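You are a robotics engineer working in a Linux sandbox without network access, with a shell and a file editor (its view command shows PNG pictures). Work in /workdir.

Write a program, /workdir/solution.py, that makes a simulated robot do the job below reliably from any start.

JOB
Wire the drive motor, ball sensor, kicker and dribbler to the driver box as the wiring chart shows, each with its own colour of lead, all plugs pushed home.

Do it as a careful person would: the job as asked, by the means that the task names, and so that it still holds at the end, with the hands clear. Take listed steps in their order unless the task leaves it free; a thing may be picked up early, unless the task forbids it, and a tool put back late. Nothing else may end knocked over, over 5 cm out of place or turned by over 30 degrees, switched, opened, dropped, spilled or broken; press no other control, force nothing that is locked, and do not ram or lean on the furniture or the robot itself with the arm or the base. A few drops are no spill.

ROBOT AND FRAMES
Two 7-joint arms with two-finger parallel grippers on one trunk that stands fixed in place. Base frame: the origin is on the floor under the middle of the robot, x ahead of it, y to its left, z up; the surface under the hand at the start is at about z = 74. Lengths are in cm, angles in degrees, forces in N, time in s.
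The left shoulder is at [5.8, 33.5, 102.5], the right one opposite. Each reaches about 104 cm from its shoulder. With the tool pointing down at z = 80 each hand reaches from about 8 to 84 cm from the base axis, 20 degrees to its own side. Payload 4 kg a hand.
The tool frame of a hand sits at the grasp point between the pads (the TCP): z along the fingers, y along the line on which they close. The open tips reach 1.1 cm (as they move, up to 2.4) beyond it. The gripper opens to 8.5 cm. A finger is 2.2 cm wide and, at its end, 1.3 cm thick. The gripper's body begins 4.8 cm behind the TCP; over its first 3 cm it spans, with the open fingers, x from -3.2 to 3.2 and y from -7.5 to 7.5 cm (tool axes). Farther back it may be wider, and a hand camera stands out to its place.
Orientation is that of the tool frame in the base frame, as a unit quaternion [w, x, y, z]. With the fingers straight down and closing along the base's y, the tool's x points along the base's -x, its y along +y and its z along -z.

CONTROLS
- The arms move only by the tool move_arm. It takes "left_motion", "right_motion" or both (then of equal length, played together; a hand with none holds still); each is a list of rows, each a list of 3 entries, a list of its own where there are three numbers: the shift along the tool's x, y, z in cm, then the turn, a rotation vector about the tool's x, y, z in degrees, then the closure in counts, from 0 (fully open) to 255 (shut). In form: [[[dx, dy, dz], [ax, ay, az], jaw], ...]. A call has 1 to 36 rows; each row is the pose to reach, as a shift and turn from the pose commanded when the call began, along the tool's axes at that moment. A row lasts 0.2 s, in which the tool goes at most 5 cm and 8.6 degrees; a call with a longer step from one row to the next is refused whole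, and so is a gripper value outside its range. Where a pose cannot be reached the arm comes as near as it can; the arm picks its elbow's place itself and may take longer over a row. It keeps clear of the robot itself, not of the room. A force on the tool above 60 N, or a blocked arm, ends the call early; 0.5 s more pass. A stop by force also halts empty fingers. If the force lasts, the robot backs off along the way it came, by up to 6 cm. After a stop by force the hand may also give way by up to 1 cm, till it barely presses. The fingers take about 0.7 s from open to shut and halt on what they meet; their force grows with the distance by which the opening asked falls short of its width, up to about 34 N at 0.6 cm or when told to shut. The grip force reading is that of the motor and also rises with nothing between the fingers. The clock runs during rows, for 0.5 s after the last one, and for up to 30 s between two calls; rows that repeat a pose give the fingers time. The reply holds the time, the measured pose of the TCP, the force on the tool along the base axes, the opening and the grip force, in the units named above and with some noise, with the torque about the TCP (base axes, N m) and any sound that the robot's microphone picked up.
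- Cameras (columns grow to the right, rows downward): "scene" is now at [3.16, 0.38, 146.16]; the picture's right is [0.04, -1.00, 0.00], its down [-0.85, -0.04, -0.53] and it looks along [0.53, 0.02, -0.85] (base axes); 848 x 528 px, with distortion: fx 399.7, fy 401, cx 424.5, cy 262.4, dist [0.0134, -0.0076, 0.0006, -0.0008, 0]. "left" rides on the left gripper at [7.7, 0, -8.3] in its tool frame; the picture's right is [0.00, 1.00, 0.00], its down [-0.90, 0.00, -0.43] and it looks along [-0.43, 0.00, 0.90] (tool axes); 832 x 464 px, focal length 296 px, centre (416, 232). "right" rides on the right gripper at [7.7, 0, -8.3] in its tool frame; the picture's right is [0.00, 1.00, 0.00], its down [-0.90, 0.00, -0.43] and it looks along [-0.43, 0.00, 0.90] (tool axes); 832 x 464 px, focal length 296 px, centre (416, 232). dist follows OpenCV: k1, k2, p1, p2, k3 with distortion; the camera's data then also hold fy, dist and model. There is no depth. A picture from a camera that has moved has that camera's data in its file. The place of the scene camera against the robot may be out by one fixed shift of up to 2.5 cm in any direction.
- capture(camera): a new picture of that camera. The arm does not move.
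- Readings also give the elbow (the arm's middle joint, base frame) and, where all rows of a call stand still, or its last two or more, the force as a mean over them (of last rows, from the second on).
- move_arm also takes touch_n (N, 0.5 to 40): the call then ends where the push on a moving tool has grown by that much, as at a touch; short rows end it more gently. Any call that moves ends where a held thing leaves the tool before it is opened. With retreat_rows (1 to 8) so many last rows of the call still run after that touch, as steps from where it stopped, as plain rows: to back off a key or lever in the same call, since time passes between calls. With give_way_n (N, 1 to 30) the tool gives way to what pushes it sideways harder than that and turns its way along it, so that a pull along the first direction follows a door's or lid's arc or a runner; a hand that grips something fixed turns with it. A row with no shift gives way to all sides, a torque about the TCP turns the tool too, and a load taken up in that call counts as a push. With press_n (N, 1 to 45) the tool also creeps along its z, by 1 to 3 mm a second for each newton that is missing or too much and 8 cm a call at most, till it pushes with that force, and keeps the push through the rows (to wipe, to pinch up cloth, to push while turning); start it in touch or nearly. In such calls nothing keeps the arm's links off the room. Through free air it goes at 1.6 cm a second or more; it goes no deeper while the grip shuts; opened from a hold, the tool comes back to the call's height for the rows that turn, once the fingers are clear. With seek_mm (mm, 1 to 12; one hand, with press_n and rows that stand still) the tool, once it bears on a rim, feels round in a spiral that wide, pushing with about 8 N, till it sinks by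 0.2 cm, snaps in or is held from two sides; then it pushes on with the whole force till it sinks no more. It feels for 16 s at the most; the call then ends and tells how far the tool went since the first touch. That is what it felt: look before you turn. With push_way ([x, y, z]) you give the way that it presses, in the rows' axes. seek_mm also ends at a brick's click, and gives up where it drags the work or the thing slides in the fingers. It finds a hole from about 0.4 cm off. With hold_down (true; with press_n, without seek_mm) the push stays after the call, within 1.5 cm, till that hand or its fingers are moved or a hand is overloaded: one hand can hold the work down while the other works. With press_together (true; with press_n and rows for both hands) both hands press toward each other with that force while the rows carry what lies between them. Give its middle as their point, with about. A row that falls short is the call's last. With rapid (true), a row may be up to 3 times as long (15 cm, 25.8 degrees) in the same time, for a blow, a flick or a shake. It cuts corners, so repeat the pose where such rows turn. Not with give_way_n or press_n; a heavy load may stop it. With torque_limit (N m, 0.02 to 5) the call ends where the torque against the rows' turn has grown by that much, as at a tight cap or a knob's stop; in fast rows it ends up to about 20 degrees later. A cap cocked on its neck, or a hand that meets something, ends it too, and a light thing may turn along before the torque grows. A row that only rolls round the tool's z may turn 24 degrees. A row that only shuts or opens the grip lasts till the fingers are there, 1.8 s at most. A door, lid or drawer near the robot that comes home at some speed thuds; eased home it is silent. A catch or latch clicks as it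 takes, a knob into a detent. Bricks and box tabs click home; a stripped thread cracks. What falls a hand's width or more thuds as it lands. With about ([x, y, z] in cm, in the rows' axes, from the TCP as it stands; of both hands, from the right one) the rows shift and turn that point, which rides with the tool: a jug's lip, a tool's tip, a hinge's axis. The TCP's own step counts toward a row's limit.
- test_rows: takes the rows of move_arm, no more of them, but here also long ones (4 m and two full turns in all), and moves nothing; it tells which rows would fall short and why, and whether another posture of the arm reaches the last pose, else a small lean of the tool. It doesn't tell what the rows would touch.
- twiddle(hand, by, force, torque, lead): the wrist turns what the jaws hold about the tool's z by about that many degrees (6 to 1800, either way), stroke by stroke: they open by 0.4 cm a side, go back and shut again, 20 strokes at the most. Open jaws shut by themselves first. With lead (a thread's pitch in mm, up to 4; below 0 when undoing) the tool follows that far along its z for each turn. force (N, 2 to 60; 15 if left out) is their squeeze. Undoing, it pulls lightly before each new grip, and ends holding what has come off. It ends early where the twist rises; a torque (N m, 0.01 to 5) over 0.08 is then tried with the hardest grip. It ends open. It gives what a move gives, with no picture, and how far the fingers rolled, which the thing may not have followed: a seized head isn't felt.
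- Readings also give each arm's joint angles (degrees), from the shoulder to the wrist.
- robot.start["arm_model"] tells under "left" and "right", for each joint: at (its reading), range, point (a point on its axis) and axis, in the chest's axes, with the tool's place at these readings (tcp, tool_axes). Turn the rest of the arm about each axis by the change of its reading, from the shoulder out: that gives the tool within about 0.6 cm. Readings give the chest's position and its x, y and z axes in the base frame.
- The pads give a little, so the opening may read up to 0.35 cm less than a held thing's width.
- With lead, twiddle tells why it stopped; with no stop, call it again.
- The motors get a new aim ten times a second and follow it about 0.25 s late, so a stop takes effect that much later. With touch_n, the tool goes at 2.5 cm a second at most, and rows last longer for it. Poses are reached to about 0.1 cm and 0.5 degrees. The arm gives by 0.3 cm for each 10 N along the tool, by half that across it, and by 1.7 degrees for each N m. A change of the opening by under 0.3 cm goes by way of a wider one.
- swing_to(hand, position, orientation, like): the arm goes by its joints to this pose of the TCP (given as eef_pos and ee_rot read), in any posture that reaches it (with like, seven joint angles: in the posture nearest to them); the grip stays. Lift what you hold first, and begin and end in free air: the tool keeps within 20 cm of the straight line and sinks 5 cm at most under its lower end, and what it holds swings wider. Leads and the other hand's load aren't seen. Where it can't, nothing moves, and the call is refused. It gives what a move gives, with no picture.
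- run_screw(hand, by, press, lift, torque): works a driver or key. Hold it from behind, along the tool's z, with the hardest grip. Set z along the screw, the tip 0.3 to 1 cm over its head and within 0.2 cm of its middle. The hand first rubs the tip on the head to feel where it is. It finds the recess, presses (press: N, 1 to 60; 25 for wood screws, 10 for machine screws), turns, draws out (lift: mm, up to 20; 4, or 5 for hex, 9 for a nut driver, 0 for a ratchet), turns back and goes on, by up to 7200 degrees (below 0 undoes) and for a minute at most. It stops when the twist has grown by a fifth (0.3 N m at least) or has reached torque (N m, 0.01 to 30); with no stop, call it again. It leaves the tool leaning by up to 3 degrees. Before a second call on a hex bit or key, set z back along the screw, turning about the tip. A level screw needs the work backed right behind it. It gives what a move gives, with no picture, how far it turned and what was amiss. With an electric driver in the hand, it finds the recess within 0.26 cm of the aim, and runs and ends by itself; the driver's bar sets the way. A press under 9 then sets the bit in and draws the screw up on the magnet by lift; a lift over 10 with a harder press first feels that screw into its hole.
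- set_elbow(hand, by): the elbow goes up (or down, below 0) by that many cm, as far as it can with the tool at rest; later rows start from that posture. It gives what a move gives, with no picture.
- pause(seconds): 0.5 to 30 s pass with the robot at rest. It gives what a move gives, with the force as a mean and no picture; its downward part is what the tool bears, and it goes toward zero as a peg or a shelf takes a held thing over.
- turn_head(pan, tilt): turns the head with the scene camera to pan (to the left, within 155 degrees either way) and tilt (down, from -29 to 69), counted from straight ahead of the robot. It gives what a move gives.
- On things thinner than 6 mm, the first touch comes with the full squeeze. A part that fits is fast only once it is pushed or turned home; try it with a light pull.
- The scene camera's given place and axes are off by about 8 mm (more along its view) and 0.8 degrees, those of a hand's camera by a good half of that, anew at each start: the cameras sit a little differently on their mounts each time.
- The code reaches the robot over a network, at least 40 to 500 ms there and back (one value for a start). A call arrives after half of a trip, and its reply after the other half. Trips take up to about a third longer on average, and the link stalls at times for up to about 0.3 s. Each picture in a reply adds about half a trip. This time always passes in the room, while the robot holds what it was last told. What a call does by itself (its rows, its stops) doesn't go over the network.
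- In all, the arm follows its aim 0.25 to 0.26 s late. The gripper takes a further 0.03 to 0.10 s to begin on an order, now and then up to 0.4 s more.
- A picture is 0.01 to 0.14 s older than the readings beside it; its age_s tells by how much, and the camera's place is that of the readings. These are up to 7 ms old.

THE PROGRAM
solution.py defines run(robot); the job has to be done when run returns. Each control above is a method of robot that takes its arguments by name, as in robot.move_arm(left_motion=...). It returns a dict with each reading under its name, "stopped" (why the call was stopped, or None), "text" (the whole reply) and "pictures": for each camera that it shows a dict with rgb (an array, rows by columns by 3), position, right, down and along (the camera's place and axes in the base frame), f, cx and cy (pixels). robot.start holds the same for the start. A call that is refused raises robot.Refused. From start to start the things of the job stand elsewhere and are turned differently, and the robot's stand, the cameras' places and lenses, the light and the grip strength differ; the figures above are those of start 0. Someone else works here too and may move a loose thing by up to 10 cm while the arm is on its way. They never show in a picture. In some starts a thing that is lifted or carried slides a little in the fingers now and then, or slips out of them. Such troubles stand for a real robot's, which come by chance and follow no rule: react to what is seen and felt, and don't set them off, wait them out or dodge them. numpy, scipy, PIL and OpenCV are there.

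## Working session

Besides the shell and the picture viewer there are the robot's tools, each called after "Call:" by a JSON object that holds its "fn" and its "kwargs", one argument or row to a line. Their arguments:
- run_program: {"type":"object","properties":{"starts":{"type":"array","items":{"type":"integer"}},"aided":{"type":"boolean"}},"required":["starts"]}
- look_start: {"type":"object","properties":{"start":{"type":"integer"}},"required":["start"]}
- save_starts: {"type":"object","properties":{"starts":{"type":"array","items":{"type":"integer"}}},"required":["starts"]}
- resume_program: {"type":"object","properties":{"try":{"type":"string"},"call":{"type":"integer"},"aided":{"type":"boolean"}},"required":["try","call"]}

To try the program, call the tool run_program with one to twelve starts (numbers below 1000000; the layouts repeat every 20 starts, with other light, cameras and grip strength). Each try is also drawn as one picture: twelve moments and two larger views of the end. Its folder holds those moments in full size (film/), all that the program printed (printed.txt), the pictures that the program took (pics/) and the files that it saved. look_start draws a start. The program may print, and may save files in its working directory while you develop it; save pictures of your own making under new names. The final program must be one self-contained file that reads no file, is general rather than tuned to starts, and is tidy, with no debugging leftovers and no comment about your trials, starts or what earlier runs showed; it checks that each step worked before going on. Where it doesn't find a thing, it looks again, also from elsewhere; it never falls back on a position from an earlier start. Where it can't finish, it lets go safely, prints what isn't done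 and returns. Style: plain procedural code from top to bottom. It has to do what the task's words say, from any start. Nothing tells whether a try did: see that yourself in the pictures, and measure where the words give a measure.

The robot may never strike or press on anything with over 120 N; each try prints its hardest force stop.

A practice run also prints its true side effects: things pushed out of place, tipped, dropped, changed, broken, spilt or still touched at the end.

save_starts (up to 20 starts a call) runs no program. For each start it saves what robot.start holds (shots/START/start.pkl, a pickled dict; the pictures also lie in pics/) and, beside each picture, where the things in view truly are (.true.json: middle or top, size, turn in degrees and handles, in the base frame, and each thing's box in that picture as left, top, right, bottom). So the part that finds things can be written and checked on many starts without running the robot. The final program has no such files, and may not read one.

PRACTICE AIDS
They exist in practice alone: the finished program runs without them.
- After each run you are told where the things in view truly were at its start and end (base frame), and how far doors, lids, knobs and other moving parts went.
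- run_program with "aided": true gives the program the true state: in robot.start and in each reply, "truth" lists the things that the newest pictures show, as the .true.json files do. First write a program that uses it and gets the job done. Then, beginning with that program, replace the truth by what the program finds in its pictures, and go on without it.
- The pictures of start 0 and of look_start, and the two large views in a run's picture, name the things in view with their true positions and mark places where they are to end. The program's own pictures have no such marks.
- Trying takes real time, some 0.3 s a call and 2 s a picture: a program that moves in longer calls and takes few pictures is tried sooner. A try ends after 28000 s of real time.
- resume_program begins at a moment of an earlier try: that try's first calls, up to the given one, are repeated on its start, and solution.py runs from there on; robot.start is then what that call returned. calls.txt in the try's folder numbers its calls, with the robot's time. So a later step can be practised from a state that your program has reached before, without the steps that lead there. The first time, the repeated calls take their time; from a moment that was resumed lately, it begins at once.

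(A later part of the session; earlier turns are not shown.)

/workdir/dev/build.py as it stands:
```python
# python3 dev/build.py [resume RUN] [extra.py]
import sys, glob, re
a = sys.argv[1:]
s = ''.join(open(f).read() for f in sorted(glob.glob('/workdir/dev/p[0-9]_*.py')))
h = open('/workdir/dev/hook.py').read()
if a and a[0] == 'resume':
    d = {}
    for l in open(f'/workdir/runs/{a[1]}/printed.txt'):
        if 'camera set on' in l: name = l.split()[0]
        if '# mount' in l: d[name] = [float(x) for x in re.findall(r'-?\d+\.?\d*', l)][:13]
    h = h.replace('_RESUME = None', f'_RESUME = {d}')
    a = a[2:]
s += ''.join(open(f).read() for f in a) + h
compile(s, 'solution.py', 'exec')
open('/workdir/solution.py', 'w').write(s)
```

View /workdir/start0/pics/000_scene.png

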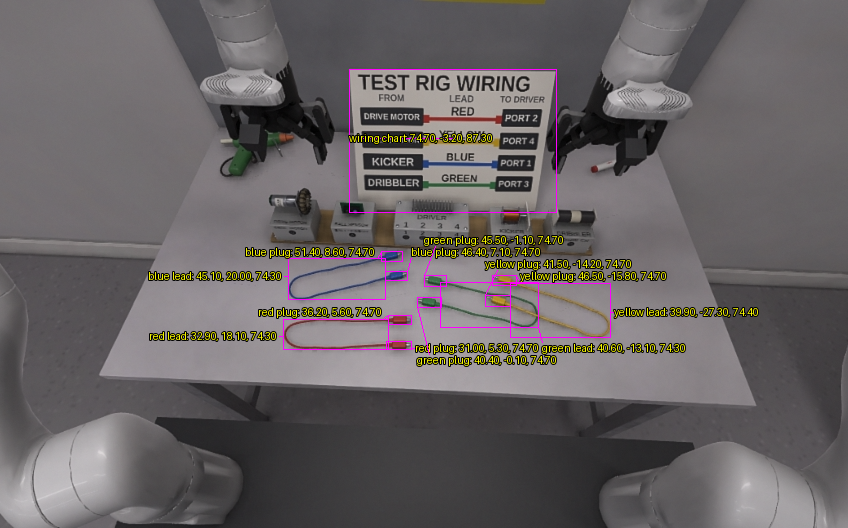

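```bash
cd /workdir; ls shots shots/0 shots/0/pics v; cat shots/1/pics/*scene*.true.json | head -80; cat runs/009_start0/printed.txt | head -120
```

```text
shots:
0
1
10
11
12
13
14
15
16
17
18
19
2
3
4
5
6
7
8
9

shots/0:
pics
start.pkl

shots/0/pics:
000_left.json
000_left.png
000_left.true.json
000_right.json
000_right.png
000_right.true.json
000_scene.json
000_scene.png
000_scene.true.json

v:
a.png
b.png
g0.png
g1.png
g2.png
g3.png
g4.png
{"time_s": 0.0, "things": [{"name": "red lead", "centre": [38.9, 20.9, 74.3], "corners": [[33.7, 28.4, 74.2], [41.1, 10.3, 74.7], [45.8, 12.6, 74.7], [36.2, 29.9, 74.2]], "top_z": 74.7, "box": [239, 299, 347, 370]}, {"name": "red plug", "centre": [42.1, 8.4, 74.7], "size": [1.4, 1.4, 4.8], "yaw": 124.0, "tilt": 90, "foot_top_z": [74.0, 75.4], "box": [346, 307, 369, 321]}, {"name": "red plug", "centre": [46.8, 10.6, 74.7], "size": [1.4, 1.4, 4.8], "yaw": 72.0, "tilt": 90, "foot_top_z": [74.0, 75.4], "box": [335, 288, 357, 301]}, {"name": "yellow lead", "centre": [41.2, -17.5, 74.3], "corners": [[35.5, -24.3, 74.2], [39.1, -26.0, 74.2], [48.0, -9.5, 74.7], [43.4, -6.5, 74.7]], "top_z": 74.7, "box": [433, 280, 537, 332]}, {"name": "yellow plug", "centre": [44.4, -4.3, 74.7], "size": [1.4, 1.4, 5.2], "yaw": 3.0, "tilt": 90, "foot_top_z": [74.0, 75.4], "box": [409, 293, 433, 304]}, {"name": "yellow plug", "centre": [48.7, -7.2, 74.7], "size": [1.4, 1.4, 5.2], "yaw": -105.0, "tilt": 90, "foot_top_z": [74.0, 75.4], "box": [420, 273, 446, 283]}, {"name": "blue lead", "centre": [61.0, 21.7, 74.3], "corners": [[57.6, 11.9, 74.7], [62.6, 10.6, 74.7], [63.1, 30.3, 74.2], [59.4, 30.9, 74.2]], "top_z": 74.7, "box": [248, 231, 345, 258]}, {"name": "blue plug", "centre": [57.1, 9.8, 74.7], "size": [1.4, 1.4, 4.8], "yaw": 80.0, "tilt": 90, "foot_top_z":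 [74.0, 75.4], "box": [338, 248, 360, 258]}, {"name": "blue plug", "centre": [62.1, 8.5, 74.7], "size": [1.4, 1.4, 4.8], "yaw": 87.0, "tilt": 90, "foot_top_z": [74.0, 75.4], "box": [345, 229, 366, 238]}, {"name": "green lead", "centre": [42.6, -31.0, 74.4], "corners": [[39.7, -39.2, 74.2], [43.9, -39.5, 74.2], [47.0, -21.3, 74.7], [39.7, -19.7, 74.8]], "top_z": 74.8, "box": [503, 278, 599, 311]}, {"name": "green plug", "centre": [39.6, -17.5, 74.7], "size": [1.4, 1.4, 4.8], "yaw": -86.0, "tilt": 89, "foot_top_z": [74.0, 75.5], "box": [479, 307, 503, 318]}, {"name": "green plug", "centre": [47.3, -19.2, 74.7], "size": [1.4, 1.4, 4.8], "yaw": -96.0, "tilt": 90, "foot_top_z": [74.0, 75.4], "box": [480, 275, 503, 283]}]}  # pic 0 call 13
  # pic 1 call 15
  # pic 2 call 18
  # pic 3 call 20
  # pic 4 call 22
  # pic 5 call 24
  # pic 6 call 26
left camera set on the sockets to 0.11 px
  # mount [-0.47, -0.16, 0.26, 0.17, 0.1, -0.14] [53.96, -0.01, 73.94] 0.08 [-0.02, 0.08, 0.04] [8, 8, 6, 5, 5, 6, 7]
  # pic 7 call 41
  # pic 8 call 43
  # pic 9 call 46
  # pic 10 call 48
  # pic 11 call 50
  # pic 12 call 52
  # pic 13 call 54
right camera set on the sockets to 0.09 px
  # mount [1.75, 0.47, -0.01, -0.33, -0.05, -0.28] [53.98, 1.55, 73.98] -0.06 [0.03, -0.09, -0.04] [8, 8, 5, 5, 0, 0, 7]
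  # pic 14 call 58
  # likeness [[0.8, 0.09, 0.14, 0.22], [0.09, 0.84, 0.19, -0.04], [0.03, 0.1, 0.75, -0.14], [0.26, 0.05, -0.05, 0.67]] 0.99
  # likeness [[0.3, 0.87, 0.53, 0.1], [0.21, -0.16, 0.01, 0.9], [0.57, 0.16, 0.11, 0.01], [0.25, 0.51, 0.88, 0.28]] 0.71
{'red': [0, 3], 'yellow': [1, 5], 'blue': [2, 6], 'green': [4, 7]}
  # pic 15 call 62
  # survey 126.2 [None, None, None, None, None, None, None, None] 
      red [-17.77, 5.57, 0.7] ypr [-86.3, 0.0, 1.1] q 0.92 
      red [-22.96, 5.3, 0.7] ypr [-86.6, 0.2, 0.6] q 0.92 
      yellow [-12.54, -14.48, 0.7] ypr [69.1, 0.0, -0.5] q 0.96 
      yellow [-7.52, -16.1, 0.7] ypr [72.6, -0.1, -0.4] q 0.90 
      blue [-2.6, 8.6, 0.7] ypr [-71.6, -0.1, 0.7] q 0.94 
      blue [-7.58, 7.11, 0.7] ypr [-72.2, -0.0, 0.8] q 0.87 
      green [-13.57, -0.2, 0.7] ypr [78.6, 0.0, -1.1] q 0.85 
      green [-8.45, -1.22, 0.7] ypr [77.6, 0.1, -1.0] q 0.81
yellow plug to socket 5 with the right hand
  # step True 1.35 {'place': [-7.61, -16.39, 2.59], 'angles': [72.61, 3.06, 0.0], 'gap': 3.0, 'lean': 3, 'cost': 0.21, 'blocked': 0}
  # pic 16 call 66
  # close yellow [-8.2, -15.93, 0.68] ypr [75.4, 0.3, -0.0] q 0.11
  # FAILED
  # pic 17 call 70
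  # survey 141.7 [None, None, None, None, None, None, None, None] 
      red [-22.94, 5.28, 0.7] ypr [-86.4, 0.2, 0.6] q 0.92 
      red [-17.76, 5.56, 0.7] ypr [-86.4, -0.0, 1.0] q 0.92 
      yellow [-12.52, -14.52, 0.7] ypr [69.2, -0.1, -0.4] q 0.94 
      yellow [-7.51, -16.13, 0.7] ypr [72.6, -0.1, -0.4] q 0.87 
      blue [-7.56, 7.12, 0.7] ypr [-71.7, -0.0, 0.8] q 0.88 
      blue [-2.56, 8.56, 0.7] ypr [-71.9, -0.1, 0.6] q 0.87 
      green [-13.55, -0.21, 0.7] ypr [78.1, 0.1, -1.1] q 0.92 
      green [-8.43, -1.22, 0.7] ypr [78.2, 0.1, -0.9] q 0.90
blue plug to socket 6 with the right hand
  # step True 1.43 {'place': [-7.66, 7.4, 2.59], 'angles': [-71.73, 3.02, 0.0], 'gap': 3.0, 'lean': 3, 'cost': 0.21, 'blocked': 0}
  # pic 18 call 73
  # close blue [-7.07, 7.44, 0.72] ypr [-65.7, -1.1, 0.3] q 0.20
  # FAILED
  # pic 19 call 76
  # survey 156.6 [None, None, None, None, None, None, None, None] 
      red [-22.93, 5.28, 0.7] ypr [-86.6, 0.2, 0.8] q 0.98 
      red [-17.74, 5.55, 0.7] ypr [-86.2, -0.0, 1.0] q 0.94 
      yellow [-12.53, -14.5, 0.7] ypr [70.0, 0.1, -0.6] q 0.98 
      yellow [-7.5, -16.1, 0.7] ypr [72.8, -0.1, -0.4] q 0.92 
      blue [-2.56, 8.54, 0.7] ypr [-71.9, -0.1, 0.6] q 0.96 
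      blue [-7.55, 7.07, 0.7] ypr [-72.0, 0.0, 0.8] q 0.92 
      green [-13.55, -0.17, 0.7] ypr [78.5, 0.1, -1.2] q 0.88 
      green [-8.44, -1.31, 0.7] ypr [78.0, 0.0, -1.0] q 0.83
green plug to socket 7 with the right hand
  # step True 1.75 {'place': [-8.5, -1.6, 2.59], 'angles': [78.03, 2.97, 0.0], 'gap': 3.0, 'lean': 3, 'cost': 0.21, 'blocked': 0}
  # pic 20 call 80
  # close green [-8.44, -1.31, 0.7] ypr [78.0, 0.0, -1.0] q 0.00
  # FAILED
  # pic 21 call 84
  # survey 176.0 [None, None, None, None, None, None, None, None] 
      red [-22.94, 5.29, 0.7] ypr [-86.4, 0.2, 0.7] q 0.94 
      red [-17.75, 5.56, 0.7] ypr [-86.1, -0.0, 1.1] q 0.92 
      yellow [-12.53, -14.5, 0.7] ypr [70.0, -0.0, -0.6] q 0.96 
      yellow [-7.5, -16.1, 0.7] ypr [72.7, -0.2, -0.5] q 0.96 
      blue [-2.55, 8.58, 0.7] ypr [-72.1, -0.1, 0.6] q 0.96 
      blue [-7.56, 7.11, 0.7] ypr [-71.9, -0.0, 0.9] q 0.87 
      green [-13.56, -0.21, 0.7] ypr [78.5, 0.2, -1.2] q 0.87 
      green [-8.42, -1.21, 0.7] ypr [77.3, 0.1, -1.0] q 0.79
yellow plug to socket 1 with the right hand
  # step True 1.61 {'place': [-12.63, -14.78, 2.59], 'angles': [70.01, 3.03, 0.0], 'gap': 3.0, 'lean': 3, 'cost': 0.21, 'blocked': 0}
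  # pic 22 call 88
  # close yellow [-13.18, -14.33, 0.68] ypr [73.4, 0.4, -0.2] q 0.11
  # FAILED
  # pic 23 call 92
  # survey 190.9 [None, None, None, None, None, None, None, None] 
      red [-17.78, 5.51, 0.7] ypr [-86.6, -0.0, 0.9] q 0.98 
      red [-22.97, 5.25, 0.7] ypr [-86.8, 0.3, 0.7] q 0.96 
      yellow [-7.53, -16.13, 0.7] ypr [72.7, -0.1, -0.5] q 0.94 
      yellow [-12.53, -14.54, 0.7] ypr [68.9, -0.0, -0.6] q 0.89 
      blue [-2.58, 8.54, 0.7] ypr [-71.4, -0.0, 0.6] q 1.00 
      blue [-7.57, 7.05, 0.7] ypr [-71.7, -0.0, 0.9] q 0.88 
      green [-8.46, -1.24, 0.7] ypr [78.1, 0.1, -0.9] q 0.90 
      green [-13.58, -0.2, 0.7] ypr [78.5, 0.2, -1.1] q 0.88
green plug to socket 4 with the right hand
  # step True 2.03 {'place': [-13.69, -0.73, 2.64], 'angles': [78.52, 9.8, 0.0], 'gap': 3.0, 'lean': 10, 'cost': 0.21, 'blocked': 0}
  # pic 24 call 96
  # close green [-13.58, -0.2, 0.7] ypr [78.5, 0.2, -1.1] q 0.00
  # FAILED
  # pic 25 call 100
  # survey 206.9 [None, None, None, None, None, None, None, None] 
      red [-17.73, 5.57, 0.7] ypr [-86.1, -0.1, 0.9] q 0.92 
      red [-22.93, 5.3, 0.7] ypr [-86.9, 0.2, 0.8] q 0.91 
      yellow [-12.52, -14.53, 0.7] ypr [69.5, -0.1, -0.5] q 0.98 
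      yellow [-7.49, -16.12, 0.7] ypr [72.2, -0.1, -0.5] q 0.90 
      blue [-2.54, 8.56, 0.7] ypr [-72.0, -0.1, 0.6] q 0.92 
      blue [-7.53, 7.09, 0.7] ypr [-71.8, -0.1, 0.9] q 0.90 
      green [-13.55, -0.19, 0.7] ypr [78.7, 0.0, -1.0] q 0.92 
      green [-8.41, -1.23, 0.7] ypr [77.5, 0.1, -1.0] q 0.83
blue plug to socket 2 with the right hand
  # step True 2.35 {'place': [-7.63, 7.37, 2.59], 'angles': [-71.76, 3.06, 0.0], 'gap': 3.0, 'lean': 3, 'cost': 0.21, 'blocked': 0}
  # pic 26 call 104
  # close blue [-7.11, 7.59, 0.71] ypr [-63.8, -0.8, 0.8] q 0.20
  # FAILED
  # pic 27 call 107
  # survey 220.2 [None, None, None, None, None, None, None, None] 
      red [-22.97, 5.28, 0.7] ypr [-86.8, 0.2, 0.7] q 0.96 
      red [-17.78, 5.56, 0.7] ypr [-86.2, -0.0, 1.0] q 0.92 
      yellow [-12.56, -14.51, 0.7] ypr [69.0, 0.0, -0.4] q 0.94 
      yellow [-7.53, -16.09, 0.7] ypr [72.7, -0.1, -0.5] q 0.92 
      blue [-2.6, 8.56, 0.7] ypr [-71.9, -0.0, 0.6] q 0.92 
      blue [-7.59, 7.08, 0.7] ypr [-71.6, -0.1, 0.9] q 0.88 
```

```bash
cd /workdir; python3 dev/build.py; nproc
```

```text
2
```

Call:
{"fn": "run_program", "kwargs": {
  "starts": [0,2,4,5,6,7]
}}

```text
start 0: the program ran to its end; ended at 723 s after 366 calls; force stops 1, the hardest at 166 N; side effects: none; picture: runs/011_start0/film.png
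truly, at the start (base frame, cm): red lead middle [32.9, 18.1, 74.3]; red plug middle [31.0, 5.3, 74.7], turned 102.0 degrees; red plug middle [36.2, 5.6, 74.7], turned 50.0 degrees; yellow lead middle [39.9, -27.3, 74.4]; yellow plug middle [41.5, -14.2, 74.7], turned -110.0 degrees; yellow plug middle [46.5, -15.8, 74.7], turned 178.0 degrees; blue lead middle [45.1, 20.0, 74.3]; blue plug middle [46.4, 7.1, 74.7], turned -179.0 degrees; blue plug middle [51.4, 8.6, 74.7], turned 164.0 degrees; green lead middle [40.6, -13.1, 74.3]; green plug middle [40.4, -0.1, 74.7], turned 121.0 degrees; green plug middle [45.5, -1.1, 74.7], turned 90.0 degrees; wiring chart middle [74.7, -3.2, 87.3], turned -88.0 degrees
truly, at the end (base frame, cm): red lead middle [46.4, 18.0, 77.0]; red plug middle [52.6, 1.9, 78.3], turned 90.0 degrees; red plug middle [52.5, 30.0, 78.2], turned 175.0 degrees; yellow lead middle [46.2, 8.6, 77.0]; yellow plug middle [52.8, 17.0, 78.3], turned -88.0 degrees; yellow plug middle [52.8, -5.4, 78.3], turned -76.0 degrees; blue lead middle [45.9, -1.6, 78.2]; blue plug middle [52.5, 5.4, 78.2], turned -90.0 degrees; blue plug middle [52.6, -16.9, 78.3], turned 88.0 degrees; green lead middle [42.3, -15.9, 76.2]; green plug middle [52.5, -1.8, 78.4], turned -161.0 degrees; green plug middle [52.6, -30.0, 78.3], turned -105.0 degrees
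, 3.3] [0.08, 0.31, 0.06]
  # pic 62 call 303
  # seat 2 blue [-1.45, 5.38, 4.25] ypr [0.2, -0.0, 3.4] q 1.00
  # pic 63 call 306
  # survey 597.5 [None, 'yellow', 'blue', 'red', 'green', 'yellow', None, 'green'] 
      red [-18.1, 2.05, 0.7] ypr [-146.8, 0.1, 0.6] q 0.94 
      blue [-2.72, 8.48, 0.7] ypr [-42.0, 0.1, 0.7] q 0.98
blue plug to socket 6 with the left hand
  # step True 2.46 {'place': [-3.49, 8.56, 3.06], 'angles': [-42.02, 9.89, 11.0], 'gap': 2.4, 'lean': 10, 'cost': 2.1, 'blocked': 0}
  # pic 64 call 309
  # close blue [-2.68, 8.42, 0.67] ypr [-41.6, 0.8, 4.4] q 0.98
  # pic 65 call 311
  # closer blue [-2.7, 8.41, 0.7] ypr [-41.5, 1.9, 3.4] q 1.00
  # grip {'place': [-3.75, 8.73, 3.06], 'angles': [-41.54, 18.1, 11.0], 'gap': 2.0, 'lean': 20, 'cost': 5.12, 'blocked': 8}
  # down [-0.1, 0.08, 0.06] [0.0, -0.6, 0.5]
  # gap 1.5 [-0.8, -0.1, 3.1]
  # pic 66 call 316
  # hold [-0.4, -0.07, 2.96] 20.73 0.61 was [-0.24, 0.0, 2.79] 20.32
  # pic 67 call 322
  # hold [-0.39, -0.04, 2.89] 19.16 0.69 was [-0.24, 0.0, 2.79] 20.32
  # 323 heard: snap
  # pushed [-0.02, 0.11, -0.05] [-11.3, 5.6, 1.1] [0.13, 0.23, 0.14]
  # pic 68 call 327
  # seat 6 blue [-1.41, -16.96, 4.25] ypr [-1.5, 0.2, -1.2] q 1.00
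  # pic 69 call 332
  # survey 650.9 [None, 'yellow', 'blue', 'red', None, 'yellow', 'blue', 'green'] 
      red [-17.91, -0.34, 0.7] ypr [-152.8, 0.1, 0.7] q 0.96 
      green [-0.34, -2.26, 0.7] ypr [0.4, -0.0, 0.0] q 0.63
red plug to socket 0 with the left hand
  # step True 5.15 {'place': [-17.64, -0.21, 2.59], 'angles': [-152.85, 2.91, 0.0], 'gap': 3.0, 'lean': 3, 'cost': 0.21, 'blocked': 0}
  # pic 70 call 338
  # close red [-17.96, -0.38, 0.67] ypr [-152.8, 0.7, 3.5] q 0.96
  # pic 71 call 340
  # closer red [-17.93, -0.32, 0.78] ypr [-152.7, 1.8, 4.3] q 0.99
  # grip {'place': [-17.52, -0.11, 2.63], 'angles': [-152.74, 8.18, 0.0], 'gap': 3.0, 'lean': 10, 'cost': 0.0, 'blocked': 0}
  # down [-0.06, 0.08, -0.11] [-0.1, 0.7, -0.3]
  # gap 1.4 [0.1, 0.6, 1.9]
  # pic 72 call 345
  # hold [-0.29, -0.03, 2.13] 8.19 0.96 was [-0.18, 0.0, 1.87] 10.05
  # pic 73 call 353
  # hold [-0.3, -0.05, 2.15] 9.34 1.0 was [-0.18, 0.0, 1.87] 10.05
  # 354 heard: snap
  # pushed [0.1, 0.04, 0.04] [-15.1, 2.2, 9.0] [0.05, 0.12, 0.12]
  # pic 74 call 359
  # seat 0 red [-1.38, 29.97, 4.25] ypr [0.2, 0.0, 0.8] q 1.00
  # pic 75 call 363
  # survey 715.6 ['red', 'yellow', 'blue', 'red', 'green', 'yellow', 'blue', 'green']
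All eight plugs are home.
  # wall 1014 cpu 68

start 2: the program ran to its end; ended at 589 s after 305 calls; force stops 0; side effects: none; picture: runs/011_start2/film.png
truly, at the start (base frame, cm): red lead middle [28.7, 18.9, 74.3]; red plug middle [23.3, 7.1, 74.7], turned 86.0 degrees; red plug middle [28.4, 5.9, 74.7], turned 34.0 degrees; yellow lead middle [42.5, -18.3, 74.3]; yellow plug middle [33.2, -9.2, 74.7], turned -58.0 degrees; yellow plug middle [37.3, -6.1, 74.7], turned -19.0 degrees; blue lead middle [43.6, 27.9, 74.3]; blue plug middle [38.4, 16.0, 74.7], turned 151.0 degrees; blue plug middle [43.4, 14.9, 74.7], turned 135.0 degrees; green lead middle [29.8, -13.7, 74.3]; green plug middle [25.2, -1.7, 74.7], turned 124.0 degrees; green plug middle [30.3, -0.6, 74.7], turned 88.0 degrees; wiring chart middle [72.6, -0.7, 87.3], turned -82.0 degrees
truly, at the end (base frame, cm): red lead middle [31.1, 9.7, 75.3]; red plug middle [47.6, 6.8, 78.3], turned 170.0 degrees; red plug middle [32.8, 7.1, 74.7], turned 38.0 degrees; yellow lead middle [38.9, 6.4, 76.5]; yellow plug middle [47.8, 22.0, 78.3], turned -82.0 degrees; yellow plug middle [47.8, -0.4, 78.3], turned 25.0 degrees; blue lead middle [37.3, 2.2, 76.0]; blue plug middle [47.6, -12.0, 78.3], turned -164.0 degrees; blue plug middle [47.6, 10.4, 78.3], turned 122.0 degrees; green lead middle [42.1, -9.8, 77.5]; green plug middle [47.6, 3.2, 78.3], turned 90.0 degrees; green plug middle [47.6, -25.0, 78.3], turned 79.0 degrees
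one, 'yellow', 'blue', None, 'green', 'yellow', 'blue', None] 
      red [-25.64, 2.18, 0.7] ypr [-102.8, 0.2, 0.4] q 0.92 
      red [-16.24, 2.52, 0.7] ypr [-83.5, -0.0, 0.4] q 0.58 
      green [-14.08, 2.05, 0.7] ypr [131.2, -0.2, -1.2] q 0.67
green plug to socket 7 with the right hand
  # step True 2.94 {'place': [-13.71, 1.63, 2.65], 'angles': [131.17, 10.21, 0.0], 'gap': 3.0, 'lean': 10, 'cost': 0.23, 'blocked': 0}
  # pic 49 call 239
  # close green [-14.07, 2.02, 0.66] ypr [129.1, 0.1, -8.2] q 0.86
  # pic 50 call 241
  # closer green [-14.08, 2.0, 0.72] ypr [130.1, -2.5, -4.7] q 0.86
  # grip {'place': [-13.36, 0.41, 3.16], 'angles': [130.08, 22.46, -11.0], 'gap': 3.0, 'lean': 20, 'cost': 7.43, 'blocked': 27}
  # down [0.02, -0.04, 0.05] [0.1, -0.2, -0.3]
  # gap 1.5 [0.9, 0.4, -0.4]
  # pic 51 call 247
  # hold [-0.63, -0.01, 3.15] 25.17 0.55 was [-0.61, 0.0, 3.02] 20.16
  # pic 52 call 256
  # hold [-0.7, -0.02, 3.17] 22.97 0.61 was [-0.61, 0.0, 3.02] 20.16
  # 257 heard: snap
  # pushed [0.03, -0.05, -0.11] [-17.3, 0.1, 5.1] [-0.01, 0.35, -0.07]
  # pic 53 call 262
  # seat 7 green [-1.42, -30.0, 4.25] ypr [-0.8, 0.3, 1.4] q 1.00
  # pic 54 call 266
  # survey 520.4 [None, 'yellow', 'blue', None, 'green', 'yellow', 'blue', 'green'] 
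      red [-25.61, 2.1, 0.7] ypr [-102.9, 0.2, 0.4] q 0.92 
      red [-16.13, 2.13, 0.7] ypr [-79.4, 0.1, 0.8] q 0.68
red plug to socket 3 with the left hand
  # step True 3.47 {'place': [-25.49, 2.62, 2.64], 'angles': [-102.91, 9.77, 0.0], 'gap': 3.0, 'lean': 10, 'cost': 0.21, 'blocked': 0}
  # pic 55 call 277
  # close red [-25.68, 2.04, 0.66] ypr [-101.7, 1.7, 3.0] q 0.98
  # pic 56 call 279
  # closer red [-25.67, 2.02, 0.61] ypr [-102.0, 2.3, 2.7] q 1.00
  # grip {'place': [-25.62, 2.24, 2.51], 'angles': [-101.96, 0.74, 0.0], 'gap': 3.0, 'lean': 3, 'cost': 0.21, 'blocked': 0}
  # down [-0.13, -0.03, 0.11] [0.4, -0.3, 0.3]
  # gap 1.4 [-0.8, 0.9, 0.2]
  # pic 57 call 285
  # hold [-0.16, 0.02, 2.05] 3.24 0.96 was [-0.13, 0.0, 2.01] 3.29
  # pic 58 call 292
  # hold [-0.22, 0.07, 2.04] 4.29 0.96 was [-0.13, 0.0, 2.01] 3.29
  # 293 heard: snap
  # pushed [-0.03, -0.05, -0.05] [-13.5, -1.2, -0.3] [-0.03, 0.3, 0.0]
  # pic 59 call 298
  # seat 3 red [-1.39, 1.8, 4.25] ypr [-0.1, 0.0, -0.2] q 1.00
  # pic 60 call 301
  # survey 581.4 [None, 'yellow', 'blue', 'red', 'green', 'yellow', 'blue', 'green'] 
      red [0.66, 1.62, 0.7] ypr [-0.0, -0.0, 0.4] q 0.72
Not done: no loose plug can be taken.
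  # wall 880 cpu 61

start 4: the program ran to its end; ended at 514 s after 263 calls; force stops 0; side effects: none; picture: runs/011_start4/film.png
truly, at the start (base frame, cm): red lead middle [26.7, 21.1, 74.3]; red plug middle [25.7, 8.1, 74.7], turned 106.0 degrees; red plug middle [30.8, 8.8, 74.7], turned 54.0 degrees; yellow lead middle [43.2, -28.4, 74.3]; yellow plug middle [39.5, -15.7, 74.7], turned -93.0 degrees; yellow plug middle [44.7, -15.2, 74.7], turned -81.0 degrees; blue lead middle [42.0, 15.1, 74.3]; blue plug middle [36.3, 3.4, 74.7], turned 149.0 degrees; blue plug middle [41.3, 2.1, 74.7], turned 132.0 degrees; green lead middle [35.5, -35.0, 74.3]; green plug middle [32.6, -22.4, 74.7], turned 173.0 degrees; green plug middle [37.8, -22.3, 74.7], turned 107.0 degrees; wiring chart middle [71.7, -8.5, 87.3], turned -80.0 degrees
truly, at the end (base frame, cm): red lead middle [37.3, 10.9, 76.2]; red plug middle [47.6, -3.2, 78.3], turned -137.0 degrees; red plug middle [47.6, 25.0, 78.3], turned -171.0 degrees; yellow lead middle [37.2, -2.2, 76.2]; yellow plug middle [47.8, 12.0, 78.3], turned 87.0 degrees; yellow plug middle [47.8, -10.4, 78.3], turned 16.0 degrees; blue lead middle [37.0, -8.4, 76.1]; blue plug middle [47.6, -22.0, 78.3], turned 143.0 degrees; blue plug middle [47.6, 0.4, 78.3], turned -172.0 degrees; green lead middle [33.4, -7.4, 75.3]; green plug middle [47.6, -6.8, 78.3], turned -82.0 degrees; green plug middle [43.8, -10.7, 74.7], turned 118.0 degrees
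y 405.9 ['red', 'yellow', 'blue', None, None, 'yellow', 'blue', None] 
      red [-23.29, 13.19, 0.7] ypr [-82.8, 0.2, 0.7] q 0.96 
      green [-16.13, -10.93, 0.7] ypr [69.4, -0.1, -1.1] q 0.92 
      green [-12.42, -6.68, 0.7] ypr [85.8, 0.0, -0.7] q 0.58
red plug to socket 3 with the left hand
  # step True 1.19 {'place': [-23.36, 13.73, 2.64], 'angles': [-82.78, 9.81, 0.0], 'gap': 3.0, 'lean': 10, 'cost': 0.21, 'blocked': 0}
  # pic 46 call 211
  # close red [-23.26, 13.14, 0.67] ypr [-81.9, 0.9, 5.6] q 0.95
  # pic 47 call 213
  # closer red [-23.28, 13.16, 0.67] ypr [-82.5, 0.6, 2.8] q 0.99
  # grip {'place': [-23.32, 13.44, 2.56], 'angles': [-82.5, 2.36, 0.0], 'gap': 3.0, 'lean': 3, 'cost': 0.21, 'blocked': 0}
  # down [0.01, -0.08, 0.12] [-0.1, 0.4, -0.1]
  # gap 1.39 [0.1, -0.1, -0.2]
  # pic 48 call 218
  # hold [-0.24, -0.01, 2.18] 4.03 1.0 was [-0.11, 0.0, 2.03] 3.14
  # pic 49 call 223
  # hold [-0.35, 0.01, 2.15] 4.48 1.0 was [-0.11, 0.0, 2.03] 3.14
  # 224 heard: snap
  # pushed [-0.08, -0.02, 0.0] [-16.7, 2.7, 3.7] [0.05, 0.14, 0.11]
  # pic 50 call 229
  # seat 3 red [-1.39, 1.8, 4.25] ypr [-0.0, 0.0, 0.8] q 1.00
  # pic 51 call 232
  # survey 457.5 ['red', 'yellow', 'blue', 'red', None, 'yellow', 'blue', None] 
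      green [-16.15, -10.93, 0.7] ypr [69.1, -0.1, -1.1] q 0.92 
      green [-12.44, -6.66, 0.7] ypr [85.9, 0.0, -0.7] q 0.52
green plug to socket 4 with the left hand
  # step True 2.14 {'place': [-16.34, -11.44, 2.64], 'angles': [69.14, 10.1, 0.0], 'gap': 3.0, 'lean': 10, 'cost': 0.22, 'blocked': 0}
  # pic 52 call 236
  # close green [-16.11, -10.86, 0.66] ypr [68.7, 0.9, -5.3] q 0.94
  # pic 53 call 238
  # closer green [-16.07, -10.81, 0.59] ypr [68.9, 1.1, -4.6] q 0.99
  # grip {'place': [-16.56, -12.08, 2.69], 'angles': [68.86, 18.89, 0.0], 'gap': 2.0, 'lean': 20, 'cost': 2.1, 'blocked': 0}
  # down [-0.1, 0.02, -0.01] [0.1, 0.4, 0.0]
  # gap 1.39 [0.3, 0.1, 1.0]
  # pic 54 call 244
  # hold [-0.79, -0.02, 2.56] 19.36 1.0 was [-0.6, -0.0, 2.4] 20.34
  # pic 55 call 249
  # hold [-0.77, 0.03, 2.5] 18.92 1.0 was [-0.6, -0.0, 2.4] 20.34
  # 250 heard: snap
  # pushed [0.06, -0.03, -0.04] [-13.1, 0.2, -2.0] [0.01, 0.25, 0.02]
  # pic 56 call 255
  # seat 4 green [-1.33, -1.8, 4.25] ypr [-0.1, 0.2, 0.4] q 1.00
  # pic 57 call 258
  # survey 506.0 ['red', 'yellow', 'blue', 'red', 'green', 'yellow', 'blue', None] 
      green [0.35, -2.27, 0.7] ypr [-0.6, 0.1, 0.0] q 0.80
Not done: no loose plug can be taken.
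  # wall 802 cpu 54

start 5: the program ran to its end; ended at 556 s after 288 calls; force stops 0; side effects: none; picture: runs/011_start5/film.png
truly, at the start (base frame, cm): red lead middle [38.5, 28.2, 74.3]; red plug middle [32.4, 16.8, 74.7], turned 82.0 degrees; red plug middle [37.3, 15.3, 74.7], turned 30.0 degrees; yellow lead middle [49.3, -19.9, 74.3]; yellow plug middle [42.5, -8.6, 74.7], turned -78.0 degrees; yellow plug middle [47.4, -6.8, 74.7], turned -66.0 degrees; blue lead middle [53.5, 30.4, 74.3]; blue plug middle [46.0, 19.7, 74.7], turned 140.0 degrees; blue plug middle [50.8, 17.6, 74.7], turned 123.0 degrees; green lead middle [33.2, -12.8, 74.3]; green plug middle [33.8, 0.2, 74.7], turned 158.0 degrees; green plug middle [38.8, -1.1, 74.7], turned 91.0 degrees; wiring chart middle [79.0, 13.2, 87.3], turned -91.0 degrees
truly, at the end (base frame, cm): red lead middle [45.6, 12.2, 75.0]; red plug middle [57.5, 6.8, 78.2], turned 166.0 degrees; red plug middle [52.5, 4.1, 75.0], turned -1.0 degrees; yellow lead middle [46.3, 9.6, 76.4]; yellow plug middle [57.8, 22.0, 78.3], turned 106.0 degrees; yellow plug middle [57.8, -0.4, 78.3], turned -1.0 degrees; blue lead middle [47.0, 0.7, 77.8]; blue plug middle [57.6, -11.9, 78.3], turned 103.0 degrees; blue plug middle [57.6, 10.4, 78.3], turned -162.0 degrees; green lead middle [44.4, 11.3, 75.3]; green plug middle [57.6, 3.2, 78.3], turned -39.0 degrees; green plug middle [42.9, 4.6, 74.7], turned -95.0 degrees
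c 47 call 224
  # closer red [-17.79, -2.5, 0.62] ypr [-130.2, 0.9, 1.4] q 0.50
  # grip {'place': [-17.01, -2.34, 3.15], 'angles': [-130.17, 19.14, -11.0], 'gap': 3.0, 'lean': 20, 'cost': 9.41, 'blocked': 70}
  # down [0.06, 0.04, -0.08] [0.2, 0.6, -0.2]
  # gap 1.52 [-0.9, -1.0, 0.0]
  # pic 48 call 230
  # hold [0.14, 0.03, 2.43] 23.31 0.45 was [0.18, -0.0, 2.58] 19.96
  # stopped 236 stopped in row 3 (left hand): the force on the tool changed by as much as was asked; the commanded pose now li
  # stopped 238 stopped in row 13 (left hand): the force on the tool changed by as much as was asked; the commanded pose now l
  # FAILED
  # pic 49 call 243
  # survey 470.7 [None, None, 'blue', 'red', None, 'yellow', 'blue', None] 
      red [0.11, 1.68, 0.7] ypr [-0.7, -0.0, 0.4] q 0.72 
      yellow [-19.71, -9.24, 0.7] ypr [81.9, 0.1, -0.6] q 0.98 
      green [-18.52, -6.15, 0.7] ypr [-55.9, -0.1, 0.2] q 0.81
yellow plug to socket 1 with the right hand
  # step True 1.16 {'place': [-19.79, -9.77, 2.64], 'angles': [81.93, 9.91, 0.0], 'gap': 3.0, 'lean': 10, 'cost': 0.21, 'blocked': 0}
  # pic 50 call 252
  # close yellow [-19.69, -9.22, 0.67] ypr [81.5, 0.4, -3.1] q 0.94
  # pic 51 call 254
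  # closer yellow [-19.62, -9.15, 0.49] ypr [81.7, -0.3, -3.5] q 0.96
  # grip {'place': [-20.36, -10.69, 3.12], 'angles': [81.73, 20.29, -11.0], 'gap': 3.0, 'lean': 20, 'cost': 3.56, 'blocked': 0}
  # down [-0.02, -0.09, -0.09] [1.1, -0.1, 0.7]
  # gap 1.48 [-0.1, -0.5, 1.0]
  # pic 52 call 259
  # hold [-0.83, 0.01, 3.06] 18.79 0.84 was [-0.67, -0.0, 3.07] 20.39
  # pic 53 call 268
  # hold [-0.91, 0.01, 3.08] 18.82 0.86 was [-0.67, -0.0, 3.07] 20.39
  # stopped 269 stopped in row 22 (right hand): the force on the tool changed by as much as was asked; the commanded pose now 
  # pushed [-1.35, 0.26, -0.02] [-1.7, -0.7, -0.8] [-0.02, 0.04, -0.04]
  # pic 54 call 270
  # hold [-0.86, -0.03, 3.01] 20.12 0.98 was [-0.67, -0.0, 3.07] 20.39
  # pic 55 call 273
  # hold [-0.86, -0.01, 3.03] 19.75 0.96 was [-0.67, -0.0, 3.07] 20.39
  # 274 heard: snap
  # pushed [0.03, -0.01, -0.15] [-9.9, -4.6, 0.3] [-0.06, 0.22, -0.19]
  # pic 56 call 279
  # seat 1 yellow [-1.35, 16.98, 4.25] ypr [0.4, 0.2, 1.8] q 1.00
  # pic 57 call 284
  # survey 547.3 [None, 'yellow', 'blue', None, 'green', 'yellow', 'blue', None] 
      red [-0.78, 2.33, 0.7] ypr [-0.3, -0.0, 0.1] q 0.55 
      green [0.47, -1.6, 0.7] ypr [0.5, -0.0, -0.2] q 0.77
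Not done: no loose plug can be taken.
  # wall 875 cpu 58

start 6: the program ran to its end; ended at 668 s after 343 calls; force stops 0; side effects: none; picture: runs/011_start6/film.png
truly, at the start (base frame, cm): red lead middle [35.0, 26.3, 74.3]; red plug middle [25.0, 18.0, 74.7], turned -152.0 degrees; red plug middle [29.1, 14.8, 74.7], turned 37.0 degrees; yellow lead middle [34.9, -13.2, 74.4]; yellow plug middle [40.3, -1.1, 74.7], turned -45.0 degrees; yellow plug middle [44.5, -4.2, 74.7], turned -38.0 degrees; blue lead middle [30.7, 13.9, 74.3]; blue plug middle [29.2, 0.9, 74.7], turned 114.0 degrees; blue plug middle [34.3, 2.0, 74.7], turned 13.0 degrees; green lead middle [29.1, -24.3, 74.3]; green plug middle [24.9, -12.0, 74.7], turned 174.0 degrees; green plug middle [30.1, -11.3, 74.7], turned 108.0 degrees; wiring chart middle [72.5, 4.3, 87.3], turned -99.0 degrees
truly, at the end (base frame, cm): red lead middle [39.5, 15.5, 76.4]; red plug middle [47.5, 1.7, 78.3], turned 136.0 degrees; red plug middle [47.5, 30.0, 78.3], turned -90.0 degrees; yellow lead middle [38.7, 1.9, 75.9]; yellow plug middle [47.8, 17.0, 78.3], turned 26.0 degrees; yellow plug middle [47.8, -5.4, 78.3], turned 53.0 degrees; blue lead middle [36.6, 16.9, 74.4]; blue plug middle [40.4, 4.9, 74.7], turned -52.0 degrees; blue plug middle [42.1, 6.5, 74.7], turned -5.0 degrees; green lead middle [42.2, -14.9, 77.4]; green plug middle [47.6, -1.8, 78.3], turned 89.0 degrees; green plug middle [47.6, -30.0, 78.3], turned 89.0 degrees
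2.92, 0.0], 'gap': 3.0, 'lean': 3, 'cost': 0.21, 'blocked': 0}
  # pic 56 call 279
  # close red [-23.64, 18.72, 0.67] ypr [-89.8, 0.7, 3.4] q 1.00
  # pic 57 call 281
  # closer red [-23.64, 18.71, 0.68] ypr [-90.0, 1.2, 1.9] q 0.99
  # grip {'place': [-23.64, 18.97, 2.57], 'angles': [-89.97, 1.8, 0.0], 'gap': 3.0, 'lean': 3, 'cost': 0.21, 'blocked': 0}
  # down [-0.04, 0.02, 0.03] [0.0, 0.0, -0.4]
  # gap 1.39 [0.2, -0.3, 0.6]
  # pic 58 call 287
  # hold [-0.33, 0.01, 2.09] 4.01 0.98 was [-0.21, 0.0, 1.94] 3.14
  # pic 59 call 292
  # hold [-0.4, 0.03, 2.17] 2.62 1.0 was [-0.21, 0.0, 1.94] 3.14
  # 293 heard: snap
  # pushed [-0.01, -0.03, 0.02] [-11.9, -2.7, 0.2] [-0.02, 0.23, -0.09]
  # pic 60 call 298
  # seat 3 red [-1.38, 1.8, 4.25] ypr [0.1, 0.1, 0.4] q 1.00
  # pic 61 call 302
  # survey 597.4 ['red', 'yellow', None, 'red', 'green', 'yellow', None, 'green'] 
      blue [-11.52, 6.43, 0.7] ypr [-77.7, -0.0, 0.3] q 0.44
blue plug to socket 2 with the right hand
  # step False 4.18 {'place': [-11.65, 7.02, 2.93], 'angles': [-77.74, 10.0, 0.0], 'gap': 3.0, 'lean': 10, 'cost': 0.8, 'blocked': 0}
  # pic 62 call 305
  # close blue [-11.49, 6.36, 0.69] ypr [-78.9, 0.8, 3.2] q 0.41
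  # pic 63 call 307
  # closer blue [-11.44, 6.29, 0.64] ypr [-79.2, 5.0, 1.2] q 0.53
  # grip {'place': [-11.05, 6.77, 3.07], 'angles': [-79.18, 14.97, -11.0], 'gap': 2.0, 'lean': 20, 'cost': 8.59, 'blocked': 50}
  # stopped 311 stopped in row 10 (right hand): the force on the tool changed by as much as was asked; the commanded pose now 
  # down [0.09, -0.11, 0.25] [1.2, -0.2, 1.8]
  # gap 1.41 [2.1, -0.2, 5.0]
  # pic 64 call 313
  # hold [0.28, -0.0, 3.05] 18.07 0.54 was [0.47, -0.0, 3.01] 19.72
  # pic 65 call 320
  # hold [0.31, 0.02, 2.98] 16.53 0.53 was [0.47, -0.0, 3.01] 19.72
  # pushed [-0.34, 0.04, 0.04] [-15.9, -3.0, 2.0] [-0.08, 0.42, -0.05]
  # pic 66 call 322
  # hold [0.33, 0.02, 3.09] 19.83 0.52 was [0.47, -0.0, 3.01] 19.72
  # pic 67 call 327
  # hold [0.31, 0.02, 3.13] 21.33 0.53 was [0.47, -0.0, 3.01] 19.72
  # pushed [-0.23, 0.01, 0.07] [-17.0, -2.6, 3.7] [-0.09, 0.4, -0.07]
  # pic 68 call 329
  # hold [0.32, 0.03, 3.17] 20.63 0.53 was [0.47, -0.0, 3.01] 19.72
  # stopped 332 stopped in row 9 (right hand): the force on the tool changed by as much as was asked; the commanded pose now l
  # FAILED
  # pic 69 call 338
  # survey 659.7 ['red', 'yellow', None, 'red', 'green', 'yellow', None, 'green']
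Not done: no loose plug can be taken.
  # wall 1131 cpu 60

start 7: the program ran to its end; ended at 654 s after 291 calls; force stops 0; side effects: none; picture: runs/011_start7/film.png
truly, at the start (base frame, cm): red lead middle [30.8, 26.4, 74.3]; red plug middle [26.1, 14.3, 74.7], turned 89.0 degrees; red plug middle [31.2, 13.5, 74.7], turned 37.0 degrees; yellow lead middle [38.0, -13.3, 74.3]; yellow plug middle [37.9, -0.1, 74.7], turned -117.0 degrees; yellow plug middle [43.0, -1.1, 74.7], turned -101.0 degrees; blue lead middle [48.5, 31.1, 74.3]; blue plug middle [41.0, 20.6, 74.7], turned 83.0 degrees; blue plug middle [45.7, 18.3, 74.7], turned 70.0 degrees; green lead middle [34.2, -4.8, 74.3]; green plug middle [32.1, 5.8, 74.7], turned -149.0 degrees; green plug middle [36.7, 8.3, 74.7], turned 61.0 degrees
truly, at the end (base frame, cm): red lead middle [42.3, 25.9, 76.2]; red plug middle [52.6, 11.8, 78.3], turned -107.0 degrees; red plug middle [52.6, 40.0, 78.3], turned -160.0 degrees; yellow lead middle [43.3, 11.6, 76.6]; yellow plug middle [52.8, 27.0, 78.3], turned -12.0 degrees; yellow plug middle [52.8, 4.6, 78.3], turned -45.0 degrees; blue lead middle [41.7, 5.5, 76.1]; blue plug middle [52.6, -7.0, 78.3], turned -91.0 degrees; blue plug middle [52.6, 15.4, 78.3], turned 171.0 degrees; green lead middle [46.6, -5.0, 76.7]; green plug middle [52.6, -20.0, 78.3], turned -101.0 degrees; green plug middle [53.0, 10.3, 75.2], turned 179.0 degrees
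7]
  # pic 52 call 221
  # hold [-0.16, -0.02, 2.79] 20.14 0.92 was [0.27, -0.0, 2.66] 19.93
  # 223 heard: pop
  # FAILED
  # pic 53 call 229
  # survey 522.6 ['red', 'yellow', 'blue', 'red', None, 'yellow', None, None] 
      blue [-16.42, 6.34, 0.7] ypr [-99.1, 0.0, 0.8] q 0.94 
      green [-8.85, -1.93, 0.7] ypr [0.5, -0.0, 0.4] q 0.86
blue plug to socket 6 with the left hand
  # step True 1.58 {'place': [-16.32, 6.93, 2.93], 'angles': [-99.09, 9.97, 0.0], 'gap': 3.0, 'lean': 10, 'cost': 0.8, 'blocked': 0}
  # pic 54 call 238
  # close blue [-16.47, 6.23, 0.66] ypr [-98.2, 0.9, 7.0] q 0.89
  # pic 55 call 240
  # closer blue [-16.48, 6.25, 0.67] ypr [-98.9, 1.2, 4.2] q 0.97
  # grip {'place': [-15.93, 6.74, 3.09], 'angles': [-98.86, 18.8, -11.0], 'gap': 2.0, 'lean': 20, 'cost': 2.97, 'blocked': 0}
  # down [0.02, 0.08, 0.06] [0.0, -1.0, 1.1]
  # gap 1.5 [-0.6, -0.8, 0.4]
  # pic 56 call 244
  # hold [0.1, -0.01, 2.72] 21.23 0.92 was [0.22, 0.0, 2.62] 20.5
  # pic 57 call 251
  # hold [0.1, -0.0, 2.69] 21.25 1.0 was [0.22, 0.0, 2.62] 20.5
  # 252 heard: snap
  # pushed [0.0, -0.04, 0.02] [-12.6, 2.9, 3.1] [0.05, 0.18, -0.01]
  # pic 58 call 257
  # seat 6 blue [-1.4, -17.02, 4.25] ypr [0.4, 0.2, 1.7] q 1.00
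  # pic 59 call 261
  # survey 590.5 ['red', 'yellow', 'blue', 'red', None, 'yellow', 'blue', None] 
      green [-8.76, -1.98, 0.7] ypr [0.3, 0.0, -1.0] q 0.84
green plug to socket 7 with the left hand
  # step True 1.74 {'place': [-9.06, -1.98, 2.59], 'angles': [0.26, 2.95, 0.0], 'gap': 3.0, 'lean': 3, 'cost': 0.21, 'blocked': 0}
  # pic 60 call 265
  # close green [-8.7, -1.95, 0.66] ypr [1.2, 0.2, 7.5] q 0.91
  # pic 61 call 267
  # closer green [-8.69, -1.95, 0.66] ypr [0.5, -1.4, 5.9] q 0.95
  # grip {'place': [-9.07, -2.4, 2.95], 'angles': [0.5, 4.37, 11.0], 'gap': 2.0, 'lean': 3, 'cost': 3.89, 'blocked': 4}
  # down [0.02, -0.07, 0.02] [0.0, 0.6, 0.4]
  # gap 1.46 [0.2, 0.9, 1.4]
  # pic 62 call 271
  # hold [-0.34, -0.04, 2.65] 5.66 0.82 was [-0.2, 0.0, 2.45] 2.85
  # pic 63 call 277
  # hold [-0.38, -0.06, 2.67] 5.94 0.81 was [-0.2, 0.0, 2.45] 2.85
  # 278 heard: snap
  # pushed [-0.01, 0.07, 0.05] [-14.2, 8.8, 5.4] [0.19, 0.15, 0.19]
  # pic 64 call 283
  # seat 7 green [-1.38, -29.98, 4.25] ypr [-0.3, 0.1, -2.8] q 0.96
  # pic 65 call 287
  # survey 646.8 ['red', 'yellow', 'blue', 'red', None, 'yellow', 'blue', 'green'] 
      green [-0.56, 0.4, 0.7] ypr [75.1, -0.0, -0.3] q 0.63
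Not done: no loose plug can be taken.
  # wall 948 cpu 59
```

```bash
cd /workdir; for s in 0 2 4 5 6 7; do echo == $s; grep -n -E "stopped|FAILED|refused|pop|thud|out of reach|camera set|mount" runs/011_start$s/printed.txt | cut -c1-220; done
```

```text
== 0
8:left camera set on the sockets to 0.11 px
9:  # mount [-0.46, -0.12, 0.25, 0.23, 0.11, -0.16] [53.98, -0.02, 73.99] 0.11 [-0.04, 0.1, -0.0] [8, 8, 5, 5, 5, 6, 7]
17:right camera set on the sockets to 0.07 px
18:  # mount [0.16, 0.57, -0.01, -0.24, -0.02, -0.35] [53.96, -0.02, 74.06] 0.02 [0.06, -0.1, -0.09] [8, 8, 5, 5, 5, 6, 7]
139:  # stopped 179 stopped in row 3 (right hand): the force on the tool passed its limit at 166 N (the readings are from after th
141:  # FAILED
155:  # stopped 200 stopped in row 8 (left hand): the force on the tool changed by as much as was asked; the commanded pose now li
157:  # FAILED
171:  # stopped 216 stopped in row 10 (left hand): the force on the tool changed by as much as was asked; the commanded pose now l
194:  # stopped 247 stopped in row 10 (left hand): the force on the tool changed by as much as was asked; the commanded pose now l
196:  # FAILED
209:  # stopped 265 stopped in row 6 (left hand): the force on the tool changed by as much as was asked; the commanded pose now li
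211:  # FAILED
== 2
8:left camera set on the sockets to 0.08 px
9:  # mount [-0.21, -0.46, 0.46, -0.0, -0.65, 0.28] [49.02, 5.06, 74.03] 0.0 [0.1, -0.1, 0.05] [8, 8, 5, 5, 5, 6, 6]
17:right camera set on the sockets to 0.07 px
18:  # mount [0.26, -0.76, -0.19, -0.26, 0.21, 0.38] [49.01, 5.03, 74.03] 0.08 [-0.14, 0.07, -0.05] [8, 8, 5, 5, 5, 6, 7]
160:  # stopped 226 stopped in row 10 (right hand): the force on the tool changed by as much as was asked; the commanded pose now 
162:  # FAILED
== 4
8:left camera set on the sockets to 0.06 px
9:  # mount [0.08, -0.21, -0.65, 0.05, 0.68, 0.07] [49.01, -4.95, 74.05] 0.07 [0.08, -0.08, 0.01] [8, 8, 5, 5, 5, 5, 7]
17:right camera set on the sockets to 0.05 px
18:  # mount [-0.1, -0.01, -0.76, 0.35, 0.42, 0.4] [48.98, -4.98, 74.05] 0.07 [-0.1, 0.05, -0.05] [8, 8, 5, 5, 5, 6, 7]
== 5
8:left camera set on the sockets to 0.08 px
9:  # mount [-0.52, 1.06, 0.86, 0.2, 0.0, 0.09] [59.01, 4.99, 74.08] 0.11 [-0.09, 0.02, -0.03] [8, 8, 5, 5, 5, 6, 6]
17:right camera set on the sockets to 0.08 px
18:  # mount [0.05, 0.08, -0.13, -0.09, -0.17, -0.09] [59.0, 5.01, 74.09] 0.1 [0.07, -0.01, -0.1] [8, 8, 5, 5, 5, 6, 7]
46:  # stopped 82 stopped in row 30 (right hand): the force on the tool changed by as much as was asked; the commanded pose now 
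144:  # stopped 206 stopped in row 26 (right hand): the force on the tool changed by as much as was asked; the commanded pose now 
166:  # stopped 236 stopped in row 3 (left hand): the force on the tool changed by as much as was asked; the commanded pose now li
167:  # stopped 238 stopped in row 13 (left hand): the force on the tool changed by as much as was asked; the commanded pose now l
168:  # FAILED
187:  # stopped 269 stopped in row 22 (right hand): the force on the tool changed by as much as was asked; the commanded pose now 
== 6
8:left camera set on the sockets to 0.06 px
9:  # mount [0.19, -0.12, -1.21, -0.1, -0.47, 0.25] [48.97, 0.02, 74.04] 0.04 [-0.14, 0.03, -0.07] [8, 8, 6, 5, 5, 6, 7]
10:  # refused 36 swing_to it found no way there; nothing moved
18:right camera set on the sockets to 0.07 px
19:  # mount [0.12, -0.41, -0.01, -0.56, -0.07, 0.28] [48.95, 0.06, 74.07] 0.03 [0.15, -0.05, -0.13] [8, 8, 5, 5, 5, 6, 7]
78:  # stopped 120 stopped in row 23 (right hand): the force on the tool changed by as much as was asked; the commanded pose now 
82:  # FAILED
103:  # stopped 150 stopped in row 22 (right hand): the force on the tool changed by as much as was asked; the commanded pose now 
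212:  # stopped 311 stopped in row 10 (right hand): the force on the tool changed by as much as was asked; the commanded pose now 
227:  # stopped 332 stopped in row 9 (right hand): the force on the tool changed by as much as was asked; the commanded pose now l
228:  # FAILED
== 7
8:left camera set on the sockets to 0.09 px
9:  # mount [-0.3, -0.11, -0.27, -0.03, -0.26, -0.33] [54.01, 9.96, 74.05] 0.01 [-0.03, -0.11, -0.03] [8, 8, 5, 5, 5, 6, 7]
17:right camera set on the sockets to 0.07 px
18:  # mount [-0.07, 0.04, 0.22, -0.01, 0.08, -0.16] [53.99, 9.98, 74.03] 0.0 [0.04, 0.1, -0.07] [8, 8, 5, 5, 5, 6, 7]
46:  # stopped 76 stopped in row 31 (right hand): the force on the tool changed by as much as was asked; the commanded pose now 
77:  # 104 right hand out of reach, approached as far as the arm can: row 5 (row 5: joint 4 at its end (1 is at the shoulder); short by 1.8 cm and 7.0 degrees)
142:  # stopped 184 stopped in row 26 (left hand): the force on the tool changed by as much as was asked; the commanded pose now l
164:  # stopped 213 stopped in row 26 (right hand): the force on the tool changed by as much as was asked; the commanded pose now 
169:  # 216 heard: pop
172:  # stopped 220 stopped in row 26 (right hand): the force on the tool changed by as much as was asked; the commanded pose now 
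177:  # 223 heard: pop
178:  # FAILED
```

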